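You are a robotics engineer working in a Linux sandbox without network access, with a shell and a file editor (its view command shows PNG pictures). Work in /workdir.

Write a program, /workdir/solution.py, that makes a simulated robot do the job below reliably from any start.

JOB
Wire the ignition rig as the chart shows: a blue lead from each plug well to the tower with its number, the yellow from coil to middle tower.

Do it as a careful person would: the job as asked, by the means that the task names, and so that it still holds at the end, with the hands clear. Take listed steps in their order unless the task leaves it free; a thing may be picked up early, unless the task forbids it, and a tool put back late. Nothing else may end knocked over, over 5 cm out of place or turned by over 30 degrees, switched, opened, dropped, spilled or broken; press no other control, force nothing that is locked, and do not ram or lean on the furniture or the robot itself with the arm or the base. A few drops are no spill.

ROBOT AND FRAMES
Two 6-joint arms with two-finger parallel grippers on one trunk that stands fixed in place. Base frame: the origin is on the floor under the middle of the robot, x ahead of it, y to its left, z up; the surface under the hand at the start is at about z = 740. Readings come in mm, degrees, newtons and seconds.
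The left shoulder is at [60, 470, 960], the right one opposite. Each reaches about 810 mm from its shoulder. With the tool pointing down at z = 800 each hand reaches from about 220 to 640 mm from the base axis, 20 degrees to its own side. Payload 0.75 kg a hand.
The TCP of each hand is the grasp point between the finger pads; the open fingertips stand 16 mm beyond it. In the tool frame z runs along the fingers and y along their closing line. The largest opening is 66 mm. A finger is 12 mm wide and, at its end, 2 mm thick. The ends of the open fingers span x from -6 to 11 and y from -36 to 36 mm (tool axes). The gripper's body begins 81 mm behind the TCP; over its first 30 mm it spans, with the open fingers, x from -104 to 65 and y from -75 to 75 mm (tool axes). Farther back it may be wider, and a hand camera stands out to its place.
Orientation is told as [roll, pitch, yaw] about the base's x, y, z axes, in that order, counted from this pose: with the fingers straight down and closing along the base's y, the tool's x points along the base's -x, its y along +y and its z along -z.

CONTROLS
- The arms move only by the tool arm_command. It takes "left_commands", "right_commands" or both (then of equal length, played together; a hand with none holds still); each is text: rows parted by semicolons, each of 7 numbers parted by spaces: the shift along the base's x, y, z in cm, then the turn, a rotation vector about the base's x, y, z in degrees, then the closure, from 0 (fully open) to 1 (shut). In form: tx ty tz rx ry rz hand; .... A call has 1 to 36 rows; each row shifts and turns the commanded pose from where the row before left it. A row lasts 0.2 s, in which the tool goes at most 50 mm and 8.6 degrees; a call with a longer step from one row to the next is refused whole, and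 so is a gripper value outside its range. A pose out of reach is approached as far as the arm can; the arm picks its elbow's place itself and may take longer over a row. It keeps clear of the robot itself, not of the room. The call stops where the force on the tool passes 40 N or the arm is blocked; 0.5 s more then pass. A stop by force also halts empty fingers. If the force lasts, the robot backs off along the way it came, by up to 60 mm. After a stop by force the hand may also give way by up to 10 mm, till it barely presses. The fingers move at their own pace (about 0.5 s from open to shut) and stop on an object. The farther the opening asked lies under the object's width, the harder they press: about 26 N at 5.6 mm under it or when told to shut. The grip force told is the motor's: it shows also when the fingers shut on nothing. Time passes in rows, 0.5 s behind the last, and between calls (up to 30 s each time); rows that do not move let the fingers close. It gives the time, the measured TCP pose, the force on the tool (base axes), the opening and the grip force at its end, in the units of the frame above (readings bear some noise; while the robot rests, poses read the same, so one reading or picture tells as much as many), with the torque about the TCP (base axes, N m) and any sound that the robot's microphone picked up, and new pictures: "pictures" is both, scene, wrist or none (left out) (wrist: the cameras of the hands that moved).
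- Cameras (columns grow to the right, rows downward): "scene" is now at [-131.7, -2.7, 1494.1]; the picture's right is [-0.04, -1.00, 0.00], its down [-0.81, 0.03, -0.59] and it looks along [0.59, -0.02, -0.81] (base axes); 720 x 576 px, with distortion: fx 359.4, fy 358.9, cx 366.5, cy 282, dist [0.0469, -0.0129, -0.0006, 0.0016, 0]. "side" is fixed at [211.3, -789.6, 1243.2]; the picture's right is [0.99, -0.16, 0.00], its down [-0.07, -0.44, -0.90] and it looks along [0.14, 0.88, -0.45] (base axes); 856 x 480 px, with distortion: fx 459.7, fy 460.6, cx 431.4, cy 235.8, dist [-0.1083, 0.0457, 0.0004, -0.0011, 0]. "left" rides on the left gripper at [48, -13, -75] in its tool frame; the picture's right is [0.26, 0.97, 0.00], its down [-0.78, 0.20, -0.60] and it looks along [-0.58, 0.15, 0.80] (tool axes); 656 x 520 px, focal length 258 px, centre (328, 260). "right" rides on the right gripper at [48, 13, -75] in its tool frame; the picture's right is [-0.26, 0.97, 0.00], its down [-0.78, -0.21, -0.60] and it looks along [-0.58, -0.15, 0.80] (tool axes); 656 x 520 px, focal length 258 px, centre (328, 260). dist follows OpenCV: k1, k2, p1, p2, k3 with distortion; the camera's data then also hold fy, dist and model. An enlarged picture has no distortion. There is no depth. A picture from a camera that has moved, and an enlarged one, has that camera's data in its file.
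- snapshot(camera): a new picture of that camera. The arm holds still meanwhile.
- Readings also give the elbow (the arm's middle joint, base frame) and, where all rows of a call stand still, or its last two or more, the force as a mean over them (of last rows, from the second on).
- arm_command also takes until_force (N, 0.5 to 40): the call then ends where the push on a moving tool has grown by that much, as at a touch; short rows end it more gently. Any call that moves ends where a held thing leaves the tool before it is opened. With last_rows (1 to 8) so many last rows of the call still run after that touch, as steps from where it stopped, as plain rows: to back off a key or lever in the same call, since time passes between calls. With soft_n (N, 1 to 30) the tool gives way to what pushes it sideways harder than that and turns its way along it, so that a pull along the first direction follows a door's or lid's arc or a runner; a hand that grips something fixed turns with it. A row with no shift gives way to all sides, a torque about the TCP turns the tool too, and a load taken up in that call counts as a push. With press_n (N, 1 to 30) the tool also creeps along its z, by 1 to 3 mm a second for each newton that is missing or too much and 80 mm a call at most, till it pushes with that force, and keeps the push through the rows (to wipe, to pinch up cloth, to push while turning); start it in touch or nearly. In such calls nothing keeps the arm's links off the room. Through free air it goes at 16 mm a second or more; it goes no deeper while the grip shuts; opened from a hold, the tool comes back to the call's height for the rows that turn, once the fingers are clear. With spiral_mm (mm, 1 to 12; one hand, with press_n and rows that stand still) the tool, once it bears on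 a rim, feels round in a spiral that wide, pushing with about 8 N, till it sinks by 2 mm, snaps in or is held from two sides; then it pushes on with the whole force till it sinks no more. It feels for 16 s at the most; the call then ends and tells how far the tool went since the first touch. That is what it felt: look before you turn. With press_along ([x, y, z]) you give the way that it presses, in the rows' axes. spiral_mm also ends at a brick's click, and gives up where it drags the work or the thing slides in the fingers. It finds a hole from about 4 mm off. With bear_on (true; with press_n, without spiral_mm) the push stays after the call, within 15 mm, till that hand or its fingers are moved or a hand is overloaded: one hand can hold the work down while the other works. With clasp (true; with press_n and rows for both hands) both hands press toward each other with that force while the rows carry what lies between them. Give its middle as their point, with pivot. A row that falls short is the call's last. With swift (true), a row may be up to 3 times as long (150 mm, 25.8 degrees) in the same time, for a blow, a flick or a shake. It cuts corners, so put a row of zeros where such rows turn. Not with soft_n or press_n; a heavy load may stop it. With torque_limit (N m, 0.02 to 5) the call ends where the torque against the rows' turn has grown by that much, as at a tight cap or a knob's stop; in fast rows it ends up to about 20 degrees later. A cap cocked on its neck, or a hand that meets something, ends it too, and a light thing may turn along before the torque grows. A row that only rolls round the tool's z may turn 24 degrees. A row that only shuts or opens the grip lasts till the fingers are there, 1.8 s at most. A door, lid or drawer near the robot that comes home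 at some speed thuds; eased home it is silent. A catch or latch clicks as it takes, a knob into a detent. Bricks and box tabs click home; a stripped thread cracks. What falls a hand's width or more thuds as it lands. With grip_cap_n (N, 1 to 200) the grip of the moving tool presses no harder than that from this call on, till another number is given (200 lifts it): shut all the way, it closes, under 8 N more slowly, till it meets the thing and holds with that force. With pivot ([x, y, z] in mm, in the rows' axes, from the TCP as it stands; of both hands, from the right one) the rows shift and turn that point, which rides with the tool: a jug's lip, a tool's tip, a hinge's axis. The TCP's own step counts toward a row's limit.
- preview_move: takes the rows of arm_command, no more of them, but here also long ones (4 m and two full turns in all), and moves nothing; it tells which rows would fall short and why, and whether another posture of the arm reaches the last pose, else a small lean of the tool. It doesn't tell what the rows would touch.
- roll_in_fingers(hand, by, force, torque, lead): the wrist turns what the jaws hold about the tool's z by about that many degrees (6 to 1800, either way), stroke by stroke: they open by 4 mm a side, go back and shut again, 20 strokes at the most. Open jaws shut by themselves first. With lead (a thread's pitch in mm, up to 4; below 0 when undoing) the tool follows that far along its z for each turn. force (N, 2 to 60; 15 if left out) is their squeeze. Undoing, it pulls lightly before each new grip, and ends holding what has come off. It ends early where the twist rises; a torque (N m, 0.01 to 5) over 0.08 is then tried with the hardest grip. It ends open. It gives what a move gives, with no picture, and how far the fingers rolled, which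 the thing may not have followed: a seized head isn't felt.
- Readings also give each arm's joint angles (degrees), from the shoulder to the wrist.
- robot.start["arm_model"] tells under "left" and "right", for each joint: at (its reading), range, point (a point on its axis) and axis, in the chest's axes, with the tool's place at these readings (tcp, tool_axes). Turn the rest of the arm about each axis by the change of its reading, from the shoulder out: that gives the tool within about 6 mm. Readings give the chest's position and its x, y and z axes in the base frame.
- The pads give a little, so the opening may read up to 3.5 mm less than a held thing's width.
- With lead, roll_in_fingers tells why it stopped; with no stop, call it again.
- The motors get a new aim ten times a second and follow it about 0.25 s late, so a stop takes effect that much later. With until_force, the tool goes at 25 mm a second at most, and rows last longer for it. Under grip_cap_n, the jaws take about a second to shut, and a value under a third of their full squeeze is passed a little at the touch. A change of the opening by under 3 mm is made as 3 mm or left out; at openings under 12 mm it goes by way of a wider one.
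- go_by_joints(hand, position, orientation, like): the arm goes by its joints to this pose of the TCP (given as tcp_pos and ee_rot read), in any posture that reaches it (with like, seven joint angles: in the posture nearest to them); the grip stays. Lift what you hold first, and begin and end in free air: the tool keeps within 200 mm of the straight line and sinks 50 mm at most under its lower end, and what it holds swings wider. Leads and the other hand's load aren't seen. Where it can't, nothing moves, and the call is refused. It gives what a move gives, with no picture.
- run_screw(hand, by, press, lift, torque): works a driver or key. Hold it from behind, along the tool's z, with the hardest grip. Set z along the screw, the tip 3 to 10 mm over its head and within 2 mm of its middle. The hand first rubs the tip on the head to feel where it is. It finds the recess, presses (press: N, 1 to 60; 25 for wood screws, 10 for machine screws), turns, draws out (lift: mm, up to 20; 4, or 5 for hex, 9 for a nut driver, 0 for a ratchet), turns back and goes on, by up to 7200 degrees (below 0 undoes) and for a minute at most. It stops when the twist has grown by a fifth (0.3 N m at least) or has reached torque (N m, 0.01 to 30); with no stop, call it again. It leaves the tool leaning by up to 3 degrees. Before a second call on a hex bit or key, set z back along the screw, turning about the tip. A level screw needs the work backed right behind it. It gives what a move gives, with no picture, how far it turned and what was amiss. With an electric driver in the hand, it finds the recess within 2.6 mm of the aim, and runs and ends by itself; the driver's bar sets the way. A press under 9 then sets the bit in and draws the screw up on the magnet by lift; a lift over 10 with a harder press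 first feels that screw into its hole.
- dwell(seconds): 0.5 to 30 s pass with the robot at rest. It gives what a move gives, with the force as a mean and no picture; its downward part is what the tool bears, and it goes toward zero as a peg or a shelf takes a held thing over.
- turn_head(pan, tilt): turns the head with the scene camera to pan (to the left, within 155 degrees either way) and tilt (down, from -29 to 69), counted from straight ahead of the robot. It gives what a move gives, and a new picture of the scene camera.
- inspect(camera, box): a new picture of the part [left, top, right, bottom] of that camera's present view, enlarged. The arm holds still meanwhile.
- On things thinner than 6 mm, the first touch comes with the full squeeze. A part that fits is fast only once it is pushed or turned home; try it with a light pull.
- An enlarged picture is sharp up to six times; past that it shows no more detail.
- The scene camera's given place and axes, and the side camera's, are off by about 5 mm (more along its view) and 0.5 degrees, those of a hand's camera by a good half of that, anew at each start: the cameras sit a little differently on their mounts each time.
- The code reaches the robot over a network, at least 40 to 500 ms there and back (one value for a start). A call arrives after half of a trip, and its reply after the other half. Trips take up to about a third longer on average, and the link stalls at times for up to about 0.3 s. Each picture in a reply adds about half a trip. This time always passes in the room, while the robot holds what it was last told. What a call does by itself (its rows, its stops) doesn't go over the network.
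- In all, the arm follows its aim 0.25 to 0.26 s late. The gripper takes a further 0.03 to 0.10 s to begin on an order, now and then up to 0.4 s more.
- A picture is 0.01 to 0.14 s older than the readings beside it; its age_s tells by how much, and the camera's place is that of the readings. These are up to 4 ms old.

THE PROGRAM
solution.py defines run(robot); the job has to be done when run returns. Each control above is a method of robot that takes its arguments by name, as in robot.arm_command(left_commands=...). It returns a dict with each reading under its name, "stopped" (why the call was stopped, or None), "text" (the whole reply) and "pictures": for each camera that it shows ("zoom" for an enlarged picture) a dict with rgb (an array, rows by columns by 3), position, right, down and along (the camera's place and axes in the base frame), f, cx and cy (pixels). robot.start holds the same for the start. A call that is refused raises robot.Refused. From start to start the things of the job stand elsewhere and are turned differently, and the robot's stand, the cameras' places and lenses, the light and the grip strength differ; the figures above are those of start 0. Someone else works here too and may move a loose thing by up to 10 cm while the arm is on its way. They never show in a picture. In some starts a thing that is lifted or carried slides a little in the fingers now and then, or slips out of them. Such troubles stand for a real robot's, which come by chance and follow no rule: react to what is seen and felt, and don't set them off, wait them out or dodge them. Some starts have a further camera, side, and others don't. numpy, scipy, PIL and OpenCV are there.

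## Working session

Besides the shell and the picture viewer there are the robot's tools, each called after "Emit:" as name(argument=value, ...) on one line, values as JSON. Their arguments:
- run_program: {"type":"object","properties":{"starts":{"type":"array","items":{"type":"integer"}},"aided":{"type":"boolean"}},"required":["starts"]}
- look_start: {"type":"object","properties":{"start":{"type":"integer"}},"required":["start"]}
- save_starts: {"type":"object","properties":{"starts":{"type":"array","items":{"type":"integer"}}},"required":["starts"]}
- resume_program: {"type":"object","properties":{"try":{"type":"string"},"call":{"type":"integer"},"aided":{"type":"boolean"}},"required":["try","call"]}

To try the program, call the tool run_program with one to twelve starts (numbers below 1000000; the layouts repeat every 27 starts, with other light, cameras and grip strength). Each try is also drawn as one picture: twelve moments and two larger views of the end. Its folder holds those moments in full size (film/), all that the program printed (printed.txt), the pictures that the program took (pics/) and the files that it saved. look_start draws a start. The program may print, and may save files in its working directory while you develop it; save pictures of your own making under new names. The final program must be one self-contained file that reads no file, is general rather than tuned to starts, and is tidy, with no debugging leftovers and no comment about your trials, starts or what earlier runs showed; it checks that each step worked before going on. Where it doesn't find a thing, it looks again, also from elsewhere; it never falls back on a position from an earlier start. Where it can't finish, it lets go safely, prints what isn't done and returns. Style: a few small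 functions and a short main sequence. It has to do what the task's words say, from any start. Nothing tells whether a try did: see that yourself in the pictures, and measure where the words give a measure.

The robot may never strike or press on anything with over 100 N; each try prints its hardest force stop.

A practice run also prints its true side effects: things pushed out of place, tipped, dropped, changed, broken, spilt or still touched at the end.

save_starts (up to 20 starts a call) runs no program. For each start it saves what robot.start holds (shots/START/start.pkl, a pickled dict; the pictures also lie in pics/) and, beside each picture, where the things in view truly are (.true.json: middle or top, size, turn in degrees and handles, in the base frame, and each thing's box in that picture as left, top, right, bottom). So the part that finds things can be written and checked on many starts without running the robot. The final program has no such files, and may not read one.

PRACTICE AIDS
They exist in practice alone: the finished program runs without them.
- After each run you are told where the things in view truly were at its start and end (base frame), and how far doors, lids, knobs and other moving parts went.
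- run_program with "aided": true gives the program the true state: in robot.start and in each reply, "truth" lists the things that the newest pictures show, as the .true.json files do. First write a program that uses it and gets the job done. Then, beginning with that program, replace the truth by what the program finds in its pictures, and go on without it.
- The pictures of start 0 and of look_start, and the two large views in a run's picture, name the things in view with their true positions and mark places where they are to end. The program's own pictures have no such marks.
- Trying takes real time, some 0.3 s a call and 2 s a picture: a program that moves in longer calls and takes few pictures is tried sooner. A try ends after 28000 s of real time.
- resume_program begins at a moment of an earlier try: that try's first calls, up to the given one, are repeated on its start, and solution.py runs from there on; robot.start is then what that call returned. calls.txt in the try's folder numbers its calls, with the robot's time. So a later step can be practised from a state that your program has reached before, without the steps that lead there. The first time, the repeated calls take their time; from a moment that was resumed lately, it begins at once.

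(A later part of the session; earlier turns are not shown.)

Emit:
run_program(starts=[10810,10811,10812,10813,10814,10815,10816,10817,10819,10820,10822,10823])

```text
start 10810: the program ran to its end; ended at 761 s after 591 calls; force stops 0; side effects: none; picture: runs/074_start10810/film.png
truly, at the start (base frame, mm): ignition lead middle [254.0, 1.0, 745.0]; plug boot middle [253.0, 256.0, 749.0], turned -176.0 degrees; tower boot middle [255.0, -249.0, 748.0], turned 0.0 degrees; ignition lead middle [291.0, 7.0, 745.0]; plug boot middle [291.0, 262.0, 749.0], turned -176.0 degrees; tower boot middle [291.0, -242.0, 748.0], turned -1.0 degrees; ignition lead middle [328.0, 3.0, 745.0]; plug boot middle [326.0, 259.0, 749.0], turned -176.0 degrees; tower boot middle [330.0, -246.0, 748.0], turned 0.0 degrees; ignition lead middle [388.0, 57.0, 745.0]; plug boot middle [411.0, 311.0, 749.0], turned 179.0 degrees; tower boot middle [366.0, -192.0, 748.0], turned -6.0 degrees; coil lead middle [458.0, -91.0, 745.0]; tower boot middle [467.0, 78.0, 748.0], turned -3.0 degrees; tower boot middle [449.0, -260.0, 748.0], turned 177.0 degrees
truly, at the end (base frame, mm): ignition lead middle [358.0, -35.0, 808.0]; plug boot middle [486.0, 80.0, 802.0], turned -93.0 degrees; tower boot middle [480.0, -151.0, 844.0], turned -92.0 degrees; ignition lead middle [378.0, 59.0, 802.0]; plug boot middle [486.0, 220.0, 802.0], turned 91.0 degrees; tower boot middle [480.0, -98.0, 844.0], turned 92.0 degrees; ignition lead middle [352.0, -70.0, 773.0]; plug boot middle [486.0, 10.0, 802.0], turned -90.0 degrees; tower boot middle [480.0, -151.0, 792.0], turned -105.0 degrees; ignition lead middle [362.0, 27.0, 775.0]; plug boot middle [486.0, 150.0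, 802.0], turned -87.0 degrees; tower boot middle [480.0, -99.0, 791.0], turned -121.0 degrees; coil lead middle [389.0, -184.0, 806.0]; tower boot middle [480.0, -125.0, 818.0], turned -91.0 degrees; tower boot middle [480.0, -245.0, 802.0], turned -90.0 degrees; flange nut middle [385.0, 430.0, 746.0], turned -90.0 degrees
Setback: a boot sits badly in the fingers.
All five leads are plugged in.

start 10811: the program ran to its end; ended at 697 s after 553 calls; force stops 0; side effects: none; picture: runs/074_start10811/film.png
truly, at the start (base frame, mm): ignition lead middle [260.0, 69.0, 745.0]; plug boot middle [250.0, 324.0, 749.0], turned -174.0 degrees; tower boot middle [268.0, -180.0, 748.0], turned 1.0 degrees; ignition lead middle [290.0, -34.0, 745.0]; plug boot middle [296.0, 221.0, 749.0], turned -178.0 degrees; tower boot middle [284.0, -283.0, 748.0], turned -2.0 degrees; ignition lead middle [331.0, -23.0, 745.0]; plug boot middle [331.0, 232.0, 749.0], turned -176.0 degrees; tower boot middle [331.0, -273.0, 748.0], turned -1.0 degrees; ignition lead middle [378.0, 8.0, 745.0]; plug boot middle [373.0, 263.0, 749.0], turned -175.0 degrees; tower boot middle [383.0, -242.0, 748.0], turned 1.0 degrees; coil lead middle [436.0, 67.0, 745.0]; tower boot middle [440.0, 236.0, 748.0], turned -1.0 degrees; tower boot middle [432.0, -103.0, 748.0], turned 179.0 degrees; flange nut middle [385.0, 380.0, 746.0], turned -90.0 degrees
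truly, at the end (base frame, mm): ignition lead middle [358.0, -36.0, 808.0]; plug boot middle [486.0, 80.0, 802.0], turned -93.0 degrees; tower boot middle [480.0, -151.0, 844.0], turned -106.0 degrees; ignition lead middle [378.0, 59.0, 802.0]; plug boot middle [486.0, 220.0, 802.0], turned -84.0 degrees; tower boot middle [480.0, -99.0, 844.0], turned -99.0 degrees; ignition lead middle [352.0, -69.0, 775.0]; plug boot middle [486.0, 10.0, 802.0], turned 60.0 degrees; tower boot middle [480.0, -151.0, 792.0], turned 80.0 degrees; ignition lead middle [362.0, 27.0, 775.0]; plug boot middle [486.0, 150.0, 802.0], turned -13.0 degrees; tower boot middle [480.0, -99.0, 792.0], turned 101.0 degrees; coil lead middle [390.0, -185.0, 804.0]; tower boot middle [480.0, -245.0, 802.0], turned 93.0 degrees; tower boot middle [480.0, -125.0, 818.0], turned -96.0 degrees; flange nut middle [385.0, 430.0, 746.0], turned -90.0 degrees
All five leads are plugged in.

start 10812: the program ran to its end; ended at 913 s after 746 calls; force stops 0; side effects: none; picture: runs/074_start10812/film.png
truly, at the start (base frame, mm): ignition lead middle [229.0, -7.0, 745.0]; plug boot middle [230.0, 248.0, 749.0], turned -177.0 degrees; tower boot middle [227.0, -256.0, 748.0], turned -1.0 degrees; ignition lead middle [280.0, -1.0, 745.0]; plug boot middle [274.0, 254.0, 749.0], turned -175.0 degrees; tower boot middle [287.0, -251.0, 748.0], turned 1.0 degrees; ignition lead middle [322.0, -44.0, 745.0]; plug boot middle [314.0, 211.0, 749.0], turned -174.0 degrees; tower boot middle [331.0, -294.0, 748.0], turned 1.0 degrees; ignition lead middle [424.0, -20.0, 745.0]; plug boot middle [422.0, 235.0, 749.0], turned -176.0 degrees; tower boot middle [426.0, -270.0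, 748.0], turned 0.0 degrees; coil lead middle [455.0, -20.0, 745.0]; tower boot middle [458.0, 149.0, 748.0], turned -1.0 degrees; tower boot middle [453.0, -190.0, 748.0], turned 179.0 degrees; flange nut middle [385.0, 380.0, 746.0], turned -90.0 degrees
truly, at the end (base frame, mm): ignition lead middle [358.0, -36.0, 808.0]; plug boot middle [486.0, 80.0, 802.0], turned -93.0 degrees; tower boot middle [480.0, -151.0, 844.0], turned -91.0 degrees; ignition lead middle [378.0, 59.0, 803.0]; plug boot middle [486.0, 220.0, 802.0], turned -89.0 degrees; tower boot middle [480.0, -99.0, 844.0], turned 94.0 degrees; ignition lead middle [352.0, -69.0, 774.0]; plug boot middle [486.0, 10.0, 802.0], turned 69.0 degrees; tower boot middle [480.0, -151.0, 792.0], turned 93.0 degrees; ignition lead middle [362.0, 28.0, 775.0]; plug boot middle [486.0, 150.0, 802.0], turned 89.0 degrees; tower boot middle [480.0, -99.0, 792.0], turned -100.0 degrees; coil lead middle [389.0, -184.0, 806.0]; tower boot middle [480.0, -245.0, 802.0], turned 90.0 degrees; tower boot middle [480.0, -125.0, 818.0], turned 90.0 degrees; flange nut middle [385.0, 430.0, 746.0], turned -90.0 degrees
Setback: a boot sits badly in the fingers.
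All five leads are plugged in.

start 10813: the program ran to its end; ended at 871 s after 674 calls; force stops 0; side effects: none; picture: runs/074_start10813/film.png
truly, at the start (base frame, mm): ignition lead middle [223.0, 80.0, 745.0]; plug boot middle [222.0, 335.0, 749.0], turned -176.0 degrees; tower boot middle [224.0, -170.0, 748.0], turned 0.0 degrees; ignition lead middle [282.0, 16.0, 745.0]; plug boot middle [280.0, 271.0, 749.0], turned -176.0 degrees; tower boot middle [284.0, -233.0, 748.0], turned 0.0 degrees; ignition lead middle [460.0, 84.0, 745.0]; plug boot middle [460.0, 339.0, 749.0], turned -176.0 degrees; tower boot middle [460.0, -165.0, 748.0], turned -1.0 degrees; ignition lead middle [389.0, -2.0, 745.0]; plug boot middle [371.0, 252.0, 749.0], turned -172.0 degrees; tower boot middle [408.0, -251.0, 748.0], turned 4.0 degrees; coil lead middle [431.0, 21.0, 745.0]; tower boot middle [443.0, 190.0, 748.0], turned -4.0 degrees; tower boot middle [419.0, -148.0, 748.0], turned 176.0 degrees; flange nut middle [385.0, 430.0, 746.0], turned -90.0 degrees
truly, at the end (base frame, mm): ignition lead middle [358.0, 15.0, 808.0]; plug boot middle [486.0, 130.0, 802.0], turned -92.0 degrees; tower boot middle [480.0, -101.0, 844.0], turned -95.0 degrees; ignition lead middle [378.0, 109.0, 802.0]; plug boot middle [486.0, 270.0, 802.0], turned -84.0 degrees; tower boot middle [480.0, -49.0, 844.0], turned -95.0 degrees; ignition lead middle [361.0, 77.0, 774.0]; plug boot middle [486.0, 200.0, 802.0], turned -88.0 degrees; tower boot middle [480.0, -49.0, 792.0], turned -93.0 degrees; ignition lead middle [352.0, -19.0, 774.0]; plug boot middle [486.0, 60.0, 802.0], turned 63.0 degrees; tower boot middle [480.0, -101.0, 792.0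], turned -104.0 degrees; coil lead middle [390.0, -135.0, 803.0]; tower boot middle [480.0, -195.0, 802.0], turned 89.0 degrees; tower boot middle [480.0, -75.0, 818.0], turned 98.0 degrees; flange nut middle [385.0, 430.0, 746.0], turned -90.0 degrees
All five leads are plugged in.

start 10814: the program ran to its end; ended at 896 s after 772 calls; force stops 0; side effects: none; picture: runs/074_start10814/film.png
truly, at the start (base frame, mm): ignition lead middle [227.0, -53.0, 745.0]; plug boot middle [227.0, 202.0, 749.0], turned -176.0 degrees; tower boot middle [227.0, -302.0, 748.0], turned -1.0 degrees; ignition lead middle [286.0, 28.0, 745.0]; plug boot middle [290.0, 283.0, 749.0], turned -177.0 degrees; tower boot middle [282.0, -221.0, 748.0], turned -1.0 degrees; ignition lead middle [358.0, -85.0, 747.0]; plug boot middle [307.0, 165.0, 749.0], turned 7.0 degrees; tower boot middle [431.0, -323.0, 748.0], turned -158.0 degrees; ignition lead middle [380.0, 35.0, 745.0]; plug boot middle [393.0, 289.0, 749.0], turned -178.0 degrees; tower boot middle [343.0, -211.0, 748.0], turned -9.0 degrees; coil lead middle [432.0, 21.0, 745.0]; tower boot middle [442.0, 191.0, 748.0], turned -3.0 degrees; tower boot middle [427.0, -148.0, 748.0], turned 179.0 degrees; flange nut middle [385.0, 380.0, 746.0], turned -90.0 degrees
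truly, at the end (base frame, mm): ignition lead middle [358.0, -36.0, 809.0]; plug boot middle [486.0, 80.0, 802.0], turned -91.0 degrees; tower boot middle [480.0, -151.0, 844.0], turned -91.0 degrees; ignition lead middle [378.0, 60.0, 803.0]; plug boot middle [486.0, 220.0, 802.0], turned -89.0 degrees; tower boot middle [480.0, -99.0, 844.0], turned -94.0 degrees; ignition lead middle [361.0, 26.0, 774.0]; plug boot middle [486.0, 150.0, 802.0], turned -89.0 degrees; tower boot middle [480.0, -99.0, 792.0], turned -91.0 degrees; ignition lead middle [352.0, -77.0, 775.0]; plug boot middle [486.0, 10.0, 802.0], turned -88.0 degrees; tower boot middle [480.0, -152.0, 792.0], turned -92.0 degrees; coil lead middle [391.0, -184.0, 799.0]; tower boot middle [480.0, -245.0, 801.0], turned -90.0 degrees; tower boot middle [480.0, -125.0, 818.0], turned -90.0 degrees; flange nut middle [385.0, 430.0, 746.0], turned -90.0 degrees
Setback: a boot sits badly in the fingers.
Setback: a boot sits badly in the fingers.
All five leads are plugged in.

start 10815: the program ran to its end; ended at 732 s after 593 calls; force stops 0; side effects: none; picture: runs/074_start10815/film.png
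truly, at the start (base frame, mm): ignition lead middle [261.0, 44.0, 745.0]; plug boot middle [297.0, 296.0, 749.0], turned 177.0 degrees; tower boot middle [224.0, -203.0, 748.0], turned 176.0 degrees; ignition lead middle [286.0, 31.0, 751.0]; plug boot middle [241.0, 281.0, 750.0], turned -161.0 degrees; tower boot middle [302.0, -218.0, 748.0], turned -1.0 degrees; ignition lead middle [311.0, -113.0, 745.0]; plug boot middle [311.0, 142.0, 749.0], turned -177.0 degrees; tower boot middle [309.0, -363.0, 748.0], turned 2.0 degrees; ignition lead middle [359.0, -48.0, 745.0]; plug boot middle [356.0, 207.0, 749.0], turned -175.0 degrees; tower boot middle [363.0, -298.0, 748.0], turned 0.0 degrees; coil lead middle [430.0, -109.0, 745.0]; tower boot middle [406.0, 59.0, 748.0], turned 9.0 degrees; tower boot middle [455.0, -277.0, 748.0], turned -172.0 degrees; flange nut middle [385.0, 330.0, 746.0], turned -90.0 degrees
truly, at the end (base frame, mm): ignition lead middle [358.0, -84.0, 808.0]; plug boot middle [486.0, 30.0, 802.0], turned 95.0 degrees; tower boot middle [480.0, -201.0, 844.0], turned -94.0 degrees; ignition lead middle [377.0, 9.0, 802.0]; plug boot middle [486.0, 170.0, 802.0], turned -90.0 degrees; tower boot middle [480.0, -148.0, 844.0], turned -93.0 degrees; ignition lead middle [352.0, -120.0, 775.0]; plug boot middle [486.0, -40.0, 802.0], turned -88.0 degrees; tower boot middle [480.0, -201.0, 792.0], turned -81.0 degrees; ignition lead middle [362.0, -23.0, 775.0]; plug boot middle [486.0, 100.0, 802.0], turned 55.0 degrees; tower boot middle [480.0, -149.0, 792.0], turned -102.0 degrees; coil lead middle [390.0, -235.0, 803.0]; tower boot middle [480.0, -295.0, 802.0], turned 92.0 degrees; tower boot middle [480.0, -175.0, 818.0],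 turned -105.0 degrees; large tappet middle [260.0, 435.0, 754.0], turned -90.0 degrees
All five leads are plugged in.

start 10816: the program ran to its end; ended at 777 s after 617 calls; force stops 0; side effects: none; picture: runs/074_start10816/film.png
truly, at the start (base frame, mm): ignition lead middle [239.0, -13.0, 745.0]; plug boot middle [230.0, 242.0, 749.0], turned -174.0 degrees; tower boot middle [247.0, -262.0, 748.0], turned 1.0 degrees; ignition lead middle [292.0, 29.0, 745.0]; plug boot middle [283.0, 284.0, 749.0], turned -174.0 degrees; tower boot middle [302.0, -220.0, 748.0], turned 1.0 degrees; ignition lead middle [325.0, -62.0, 745.0]; plug boot middle [339.0, 192.0, 749.0], turned -179.0 degrees; tower boot middle [312.0, -312.0, 748.0], turned -4.0 degrees; ignition lead middle [407.0, 14.0, 745.0]; plug boot middle [457.0, 265.0, 749.0], turned 171.0 degrees; tower boot middle [359.0, -230.0, 748.0], turned -12.0 degrees; coil lead middle [431.0, -71.0, 745.0]; tower boot middle [442.0, 98.0, 748.0], turned -4.0 degrees; tower boot middle [429.0, -241.0, 748.0], turned -179.0 degrees; flange nut middle [385.0, 380.0, 746.0], turned -90.0 degrees
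truly, at the end (base frame, mm): ignition lead middle [358.0, -35.0, 808.0]; plug boot middle [486.0, 80.0, 802.0], turned -93.0 degrees; tower boot middle [480.0, -151.0, 844.0], turned -93.0 degrees; ignition lead middle [378.0, 59.0, 802.0]; plug boot middle [486.0, 220.0, 802.0], turned 86.0 degrees; tower boot middle [480.0, -98.0, 844.0], turned 95.0 degrees; ignition lead middle [352.0, -69.0, 773.0]; plug boot middle [486.0, 10.0, 802.0], turned -81.0 degrees; tower boot middle [480.0, -151.0, 792.0], turned -95.0 degrees; ignition lead middle [362.0, 28.0, 776.0]; plug boot middle [486.0, 150.0, 802.0], turned 90.0 degrees; tower boot middle [480.0, -99.0, 792.0], turned 107.0 degrees; coil lead middle [390.0, -185.0, 803.0]; tower boot middle [480.0, -245.0, 802.0], turned 91.0 degrees; tower boot middle [480.0, -125.0, 818.0], turned -93.0 degrees; flange nut middle [385.0, 430.0, 746.0], turned -90.0 degrees
All five leads are plugged in.

start 10817: the program ran to its end; ended at 841 s after 650 calls; force stops 0; side effects: none; picture: runs/074_start10817/film.png
truly, at the start (base frame, mm): ignition lead middle [242.0, -54.0, 745.0]; plug boot middle [227.0, 200.0, 749.0], turned -172.0 degrees; tower boot middle [253.0, -304.0, 748.0], turned 4.0 degrees; ignition lead middle [299.0, 90.0, 745.0]; plug boot middle [328.0, 343.0, 749.0], turned 177.0 degrees; tower boot middle [260.0, -157.0, 748.0], turned -9.0 degrees; ignition lead middle [279.0, 18.0, 747.0]; plug boot middle [231.0, 268.0, 749.0], turned 12.0 degrees; tower boot middle [316.0, -229.0, 748.0], turned -172.0 degrees; ignition lead middle [411.0, -37.0, 745.0]; plug boot middle [380.0, 216.0, 749.0], turned -169.0 degrees; tower boot middle [445.0, -284.0, 748.0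], turned 7.0 degrees; coil lead middle [390.0, -90.0, 745.0]; tower boot middle [378.0, 79.0, 748.0], turned -175.0 degrees; tower boot middle [401.0, -259.0, 748.0], turned 2.0 degrees; flange nut middle [385.0, 380.0, 746.0], turned -90.0 degrees
truly, at the end (base frame, mm): ignition lead middle [358.0, -36.0, 807.0]; plug boot middle [486.0, 80.0, 802.0], turned -88.0 degrees; tower boot middle [480.0, -151.0, 844.0], turned -93.0 degrees; ignition lead middle [378.0, 59.0, 801.0]; plug boot middle [486.0, 220.0, 802.0], turned -87.0 degrees; tower boot middle [480.0, -98.0, 844.0], turned -96.0 degrees; ignition lead middle [352.0, -69.0, 773.0]; plug boot middle [486.0, 10.0, 802.0], turned -88.0 degrees; tower boot middle [480.0, -151.0, 792.0], turned -91.0 degrees; ignition lead middle [362.0, 26.0, 775.0]; plug boot middle [486.0, 150.0, 802.0], turned -87.0 degrees; tower boot middle [480.0, -99.0, 792.0], turned 93.0 degrees; coil lead middle [390.0, -185.0, 803.0]; tower boot middle [480.0, -245.0, 802.0], turned 89.0 degrees; tower boot middle [480.0, -125.0, 818.0], turned -95.0 degrees; flange nut middle [385.0, 430.0, 746.0], turned -90.0 degrees
All five leads are plugged in.

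start 10819: the program ran to its end; ended at 799 s after 658 calls; force stops 0; side effects: none; picture: runs/074_start10819/film.png
truly, at the start (base frame, mm): ignition lead middle [235.0, -20.0, 745.0]; plug boot middle [247.0, 235.0, 749.0], turned -179.0 degrees; tower boot middle [222.0, -269.0, 748.0], turned -4.0 degrees; ignition lead middle [285.0, -9.0, 745.0]; plug boot middle [297.0, 246.0, 749.0], turned -179.0 degrees; tower boot middle [274.0, -258.0, 748.0], turned -3.0 degrees; ignition lead middle [330.0, -22.0, 745.0]; plug boot middle [334.0, 233.0, 749.0], turned -177.0 degrees; tower boot middle [325.0, -271.0, 748.0], turned -2.0 degrees; ignition lead middle [401.0, -59.0, 745.0]; plug boot middle [373.0, 194.0, 749.0], turned -170.0 degrees; tower boot middle [429.0, -307.0, 748.0], turned 6.0 degrees; coil lead middle [463.0, -41.0, 745.0]; tower boot middle [462.0, 129.0, 748.0], turned 1.0 degrees; tower boot middle [465.0, -210.0, 748.0], turned -180.0 degrees; flange nut middle [385.0, 380.0, 746.0], turned -90.0 degrees
truly, at the end (base frame, mm): ignition lead middle [358.0, -35.0, 808.0]; plug boot middle [486.0, 80.0, 802.0], turned -91.0 degrees; tower boot middle [480.0, -151.0, 844.0], turned -92.0 degrees; ignition lead middle [378.0, 59.0, 802.0]; plug boot middle [486.0, 220.0, 802.0], turned -86.0 degrees; tower boot middle [480.0, -98.0, 844.0], turned 106.0 degrees; ignition lead middle [353.0, -68.0, 773.0]; plug boot middle [486.0, 10.0, 802.0], turned 84.0 degrees; tower boot middle [480.0, -151.0, 792.0], turned -123.0 degrees; ignition lead middle [362.0, 27.0, 775.0]; plug boot middle [486.0, 150.0, 802.0], turned -86.0 degrees; tower boot middle [480.0, -99.0, 792.0], turned -102.0 degrees;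 coil lead middle [390.0, -184.0, 803.0]; tower boot middle [480.0, -245.0, 802.0], turned 90.0 degrees; tower boot middle [480.0, -125.0, 818.0], turned -98.0 degrees; flange nut middle [385.0, 430.0, 746.0], turned -90.0 degrees
All five leads are plugged in.

start 10820: the program ran to its end; ended at 742 s after 584 calls; force stops 0; side effects: none; picture: runs/074_start10820/film.png
truly, at the start (base frame, mm): ignition lead middle [234.0, 66.0, 745.0]; plug boot middle [224.0, 320.0, 749.0], turned -174.0 degrees; tower boot middle [244.0, -184.0, 748.0], turned 2.0 degrees; ignition lead middle [291.0, 14.0, 745.0]; plug boot middle [286.0, 269.0, 749.0], turned -175.0 degrees; tower boot middle [296.0, -236.0, 748.0], turned 0.0 degrees; ignition lead middle [456.0, 16.0, 745.0]; plug boot middle [442.0, 271.0, 749.0], turned -173.0 degrees; tower boot middle [468.0, -233.0, 748.0], turned 2.0 degrees; ignition lead middle [369.0, -31.0, 745.0]; plug boot middle [379.0, 224.0, 749.0], turned -179.0 degrees; tower boot middle [358.0, -280.0, 748.0], turned -3.0 degrees; coil lead middle [423.0, -14.0, 745.0]; tower boot middle [431.0, 155.0, 748.0], turned -3.0 degrees; tower boot middle [415.0, -184.0, 748.0], turned 177.0 degrees; flange nut middle [385.0, 380.0, 746.0], turned -90.0 degrees
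truly, at the end (base frame, mm): ignition lead middle [358.0, -36.0, 808.0]; plug boot middle [486.0, 80.0, 802.0], turned -91.0 degrees; tower boot middle [480.0, -151.0, 844.0], turned -91.0 degrees; ignition lead middle [378.0, 60.0, 802.0]; plug boot middle [486.0, 220.0, 802.0], turned -83.0 degrees; tower boot middle [480.0, -99.0, 844.0], turned -118.0 degrees; ignition lead middle [362.0, 27.0, 776.0]; plug boot middle [486.0, 150.0, 802.0], turned 91.0 degrees; tower boot middle [480.0, -99.0, 792.0], turned 92.0 degrees; ignition lead middle [352.0, -69.0, 774.0]; plug boot middle [486.0, 10.0, 802.0], turned -90.0 degrees; tower boot middle [480.0, -151.0, 792.0], turned -97.0 degrees; coil lead middle [390.0, -185.0, 803.0]; tower boot middle [480.0, -245.0, 802.0], turned 92.0 degrees; tower boot middle [480.0, -125.0, 818.0], turned 111.0 degrees; large tappet middle [260.0, 485.0, 754.0], turned -90.0 degrees
All five leads are plugged in.

start 10822: the program ran to its end; ended at 746 s after 615 calls; force stops 0; side effects: none; picture: runs/074_start10822/film.png
truly, at the start (base frame, mm): ignition lead middle [242.0, -24.0, 745.0]; plug boot middle [232.0, 230.0, 749.0], turned -174.0 degrees; tower boot middle [252.0, -274.0, 748.0], turned 2.0 degrees; ignition lead middle [294.0, 34.0, 745.0]; plug boot middle [292.0, 289.0, 749.0], turned -176.0 degrees; tower boot middle [295.0, -216.0, 748.0], turned 0.0 degrees; ignition lead middle [336.0, -22.0, 745.0]; plug boot middle [331.0, 233.0, 749.0], turned -175.0 degrees; tower boot middle [340.0, -271.0, 748.0], turned 0.0 degrees; ignition lead middle [415.0, -23.0, 745.0]; plug boot middle [409.0, 232.0, 749.0], turned -175.0 degrees; tower boot middle [421.0, -272.0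, 748.0], turned 1.0 degrees; coil lead middle [448.0, -25.0, 745.0]; tower boot middle [454.0, 145.0, 748.0], turned -2.0 degrees; tower boot middle [443.0, -194.0, 748.0], turned 178.0 degrees; flange nut middle [385.0, 380.0, 746.0], turned -90.0 degrees
truly, at the end (base frame, mm): ignition lead middle [358.0, -35.0, 808.0]; plug boot middle [486.0, 80.0, 802.0], turned -90.0 degrees; tower boot middle [480.0, -151.0, 844.0], turned -93.0 degrees; ignition lead middle [378.0, 59.0, 802.0]; plug boot middle [486.0, 220.0, 802.0], turned 87.0 degrees; tower boot middle [480.0, -99.0, 844.0], turned -108.0 degrees; ignition lead middle [352.0, -68.0, 774.0]; plug boot middle [486.0, 10.0, 802.0], turned 84.0 degrees; tower boot middle [480.0, -151.0, 792.0], turned 144.0 degrees; ignition lead middle [362.0, 27.0, 775.0]; plug boot middle [486.0, 150.0, 802.0], turned -88.0 degrees; tower boot middle [480.0, -99.0, 792.0], turned -95.0 degrees; coil lead middle [390.0, -185.0, 803.0]; tower boot middle [480.0, -245.0, 802.0], turned 90.0 degrees; tower boot middle [480.0, -125.0, 818.0], turned -112.0 degrees; flange nut middle [385.0, 430.0, 746.0], turned -90.0 degrees
All five leads are plugged in.

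start 10823: the program ran to its end; ended at 864 s after 654 calls; force stops 0; side effects: none; picture: runs/074_start10823/film.png
truly, at the start (base frame, mm): ignition lead middle [253.0, -38.0, 745.0]; plug boot middle [249.0, 217.0, 749.0], turned -175.0 degrees; tower boot middle [257.0, -288.0, 748.0], turned 0.0 degrees; ignition lead middle [291.0, -5.0, 745.0]; plug boot middle [291.0, 250.0, 749.0], turned -176.0 degrees; tower boot middle [291.0, -254.0, 748.0], turned -1.0 degrees; ignition lead middle [330.0, -34.0, 745.0]; plug boot middle [332.0, 221.0, 749.0], turned -177.0 degrees; tower boot middle [327.0, -284.0, 748.0], turned -1.0 degrees; ignition lead middle [396.0, -60.0, 745.0]; plug boot middle [385.0, 195.0, 749.0], turned -176.0 degrees; tower boot middle [409.0, -309.0, 748.0], turned 5.0 degrees; coil lead middle [435.0, 38.0, 745.0]; tower boot middle [451.0, 206.0, 748.0], turned -6.0 degrees; tower boot middle [430.0, -132.0, 748.0], turned -180.0 degrees; flange nut middle [385.0, 380.0, 746.0], turned -90.0 degrees
truly, at the end (base frame, mm): ignition lead middle [358.0, -35.0, 808.0]; plug boot middle [486.0, 80.0, 802.0], turned -92.0 degrees; tower boot middle [480.0, -151.0, 844.0], turned -92.0 degrees; ignition lead middle [378.0, 59.0, 802.0]; plug boot middle [486.0, 220.0, 802.0], turned 20.0 degrees; tower boot middle [480.0, -98.0, 844.0], turned -123.0 degrees; ignition lead middle [352.0, -69.0, 773.0]; plug boot middle [486.0, 10.0, 802.0], turned 88.0 degrees; tower boot middle [480.0, -151.0, 792.0], turned 138.0 degrees; ignition lead middle [362.0, 27.0, 775.0]; plug boot middle [486.0, 150.0, 802.0], turned 32.0 degrees; tower boot middle [480.0, -99.0, 791.0], turned 117.0 degrees; coil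 lead middle [389.0, -184.0, 806.0]; tower boot middle [480.0, -125.0, 818.0], turned -91.0 degrees; tower boot middle [480.0, -245.0, 802.0], turned -90.0 degrees; flange nut middle [385.0, 430.0, 746.0], turned -90.0 degrees
Setback: a boot sits badly in the fingers.
All five leads are plugged in.
```

View /workdir/runs/074_start10814/film.png

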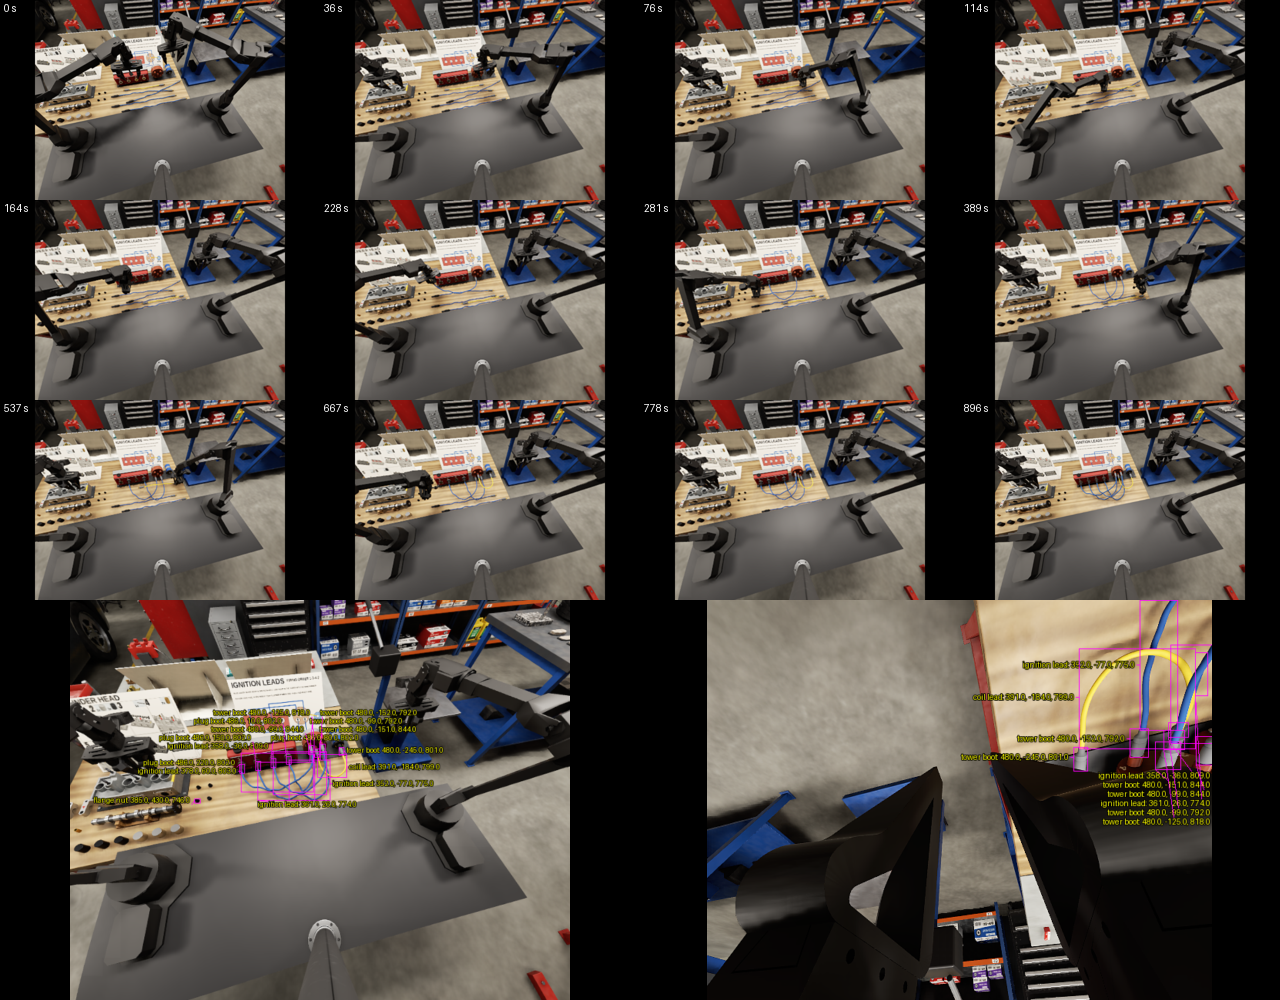

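```bash
cd /workdir && cmp solution.py runs/074_start10814/solution.py && echo same; grep -c Setback runs/074_*/printed.txt; grep -h Setback runs/074_*/printed.txt | sort | uniq -c; grep -n 'DEBUG\|pickle\|truth\|open(' solution.py
```

```text
same
runs/074_start10810/printed.txt:1
runs/074_start10811/printed.txt:0
runs/074_start10812/printed.txt:1
runs/074_start10813/printed.txt:0
runs/074_start10814/printed.txt:2
runs/074_start10815/printed.txt:0
runs/074_start10816/printed.txt:0
runs/074_start10817/printed.txt:0
runs/074_start10819/printed.txt:0
runs/074_start10820/printed.txt:0
runs/074_start10822/printed.txt:0
runs/074_start10823/printed.txt:1
      5 Setback: a boot sits badly in the fingers.
```

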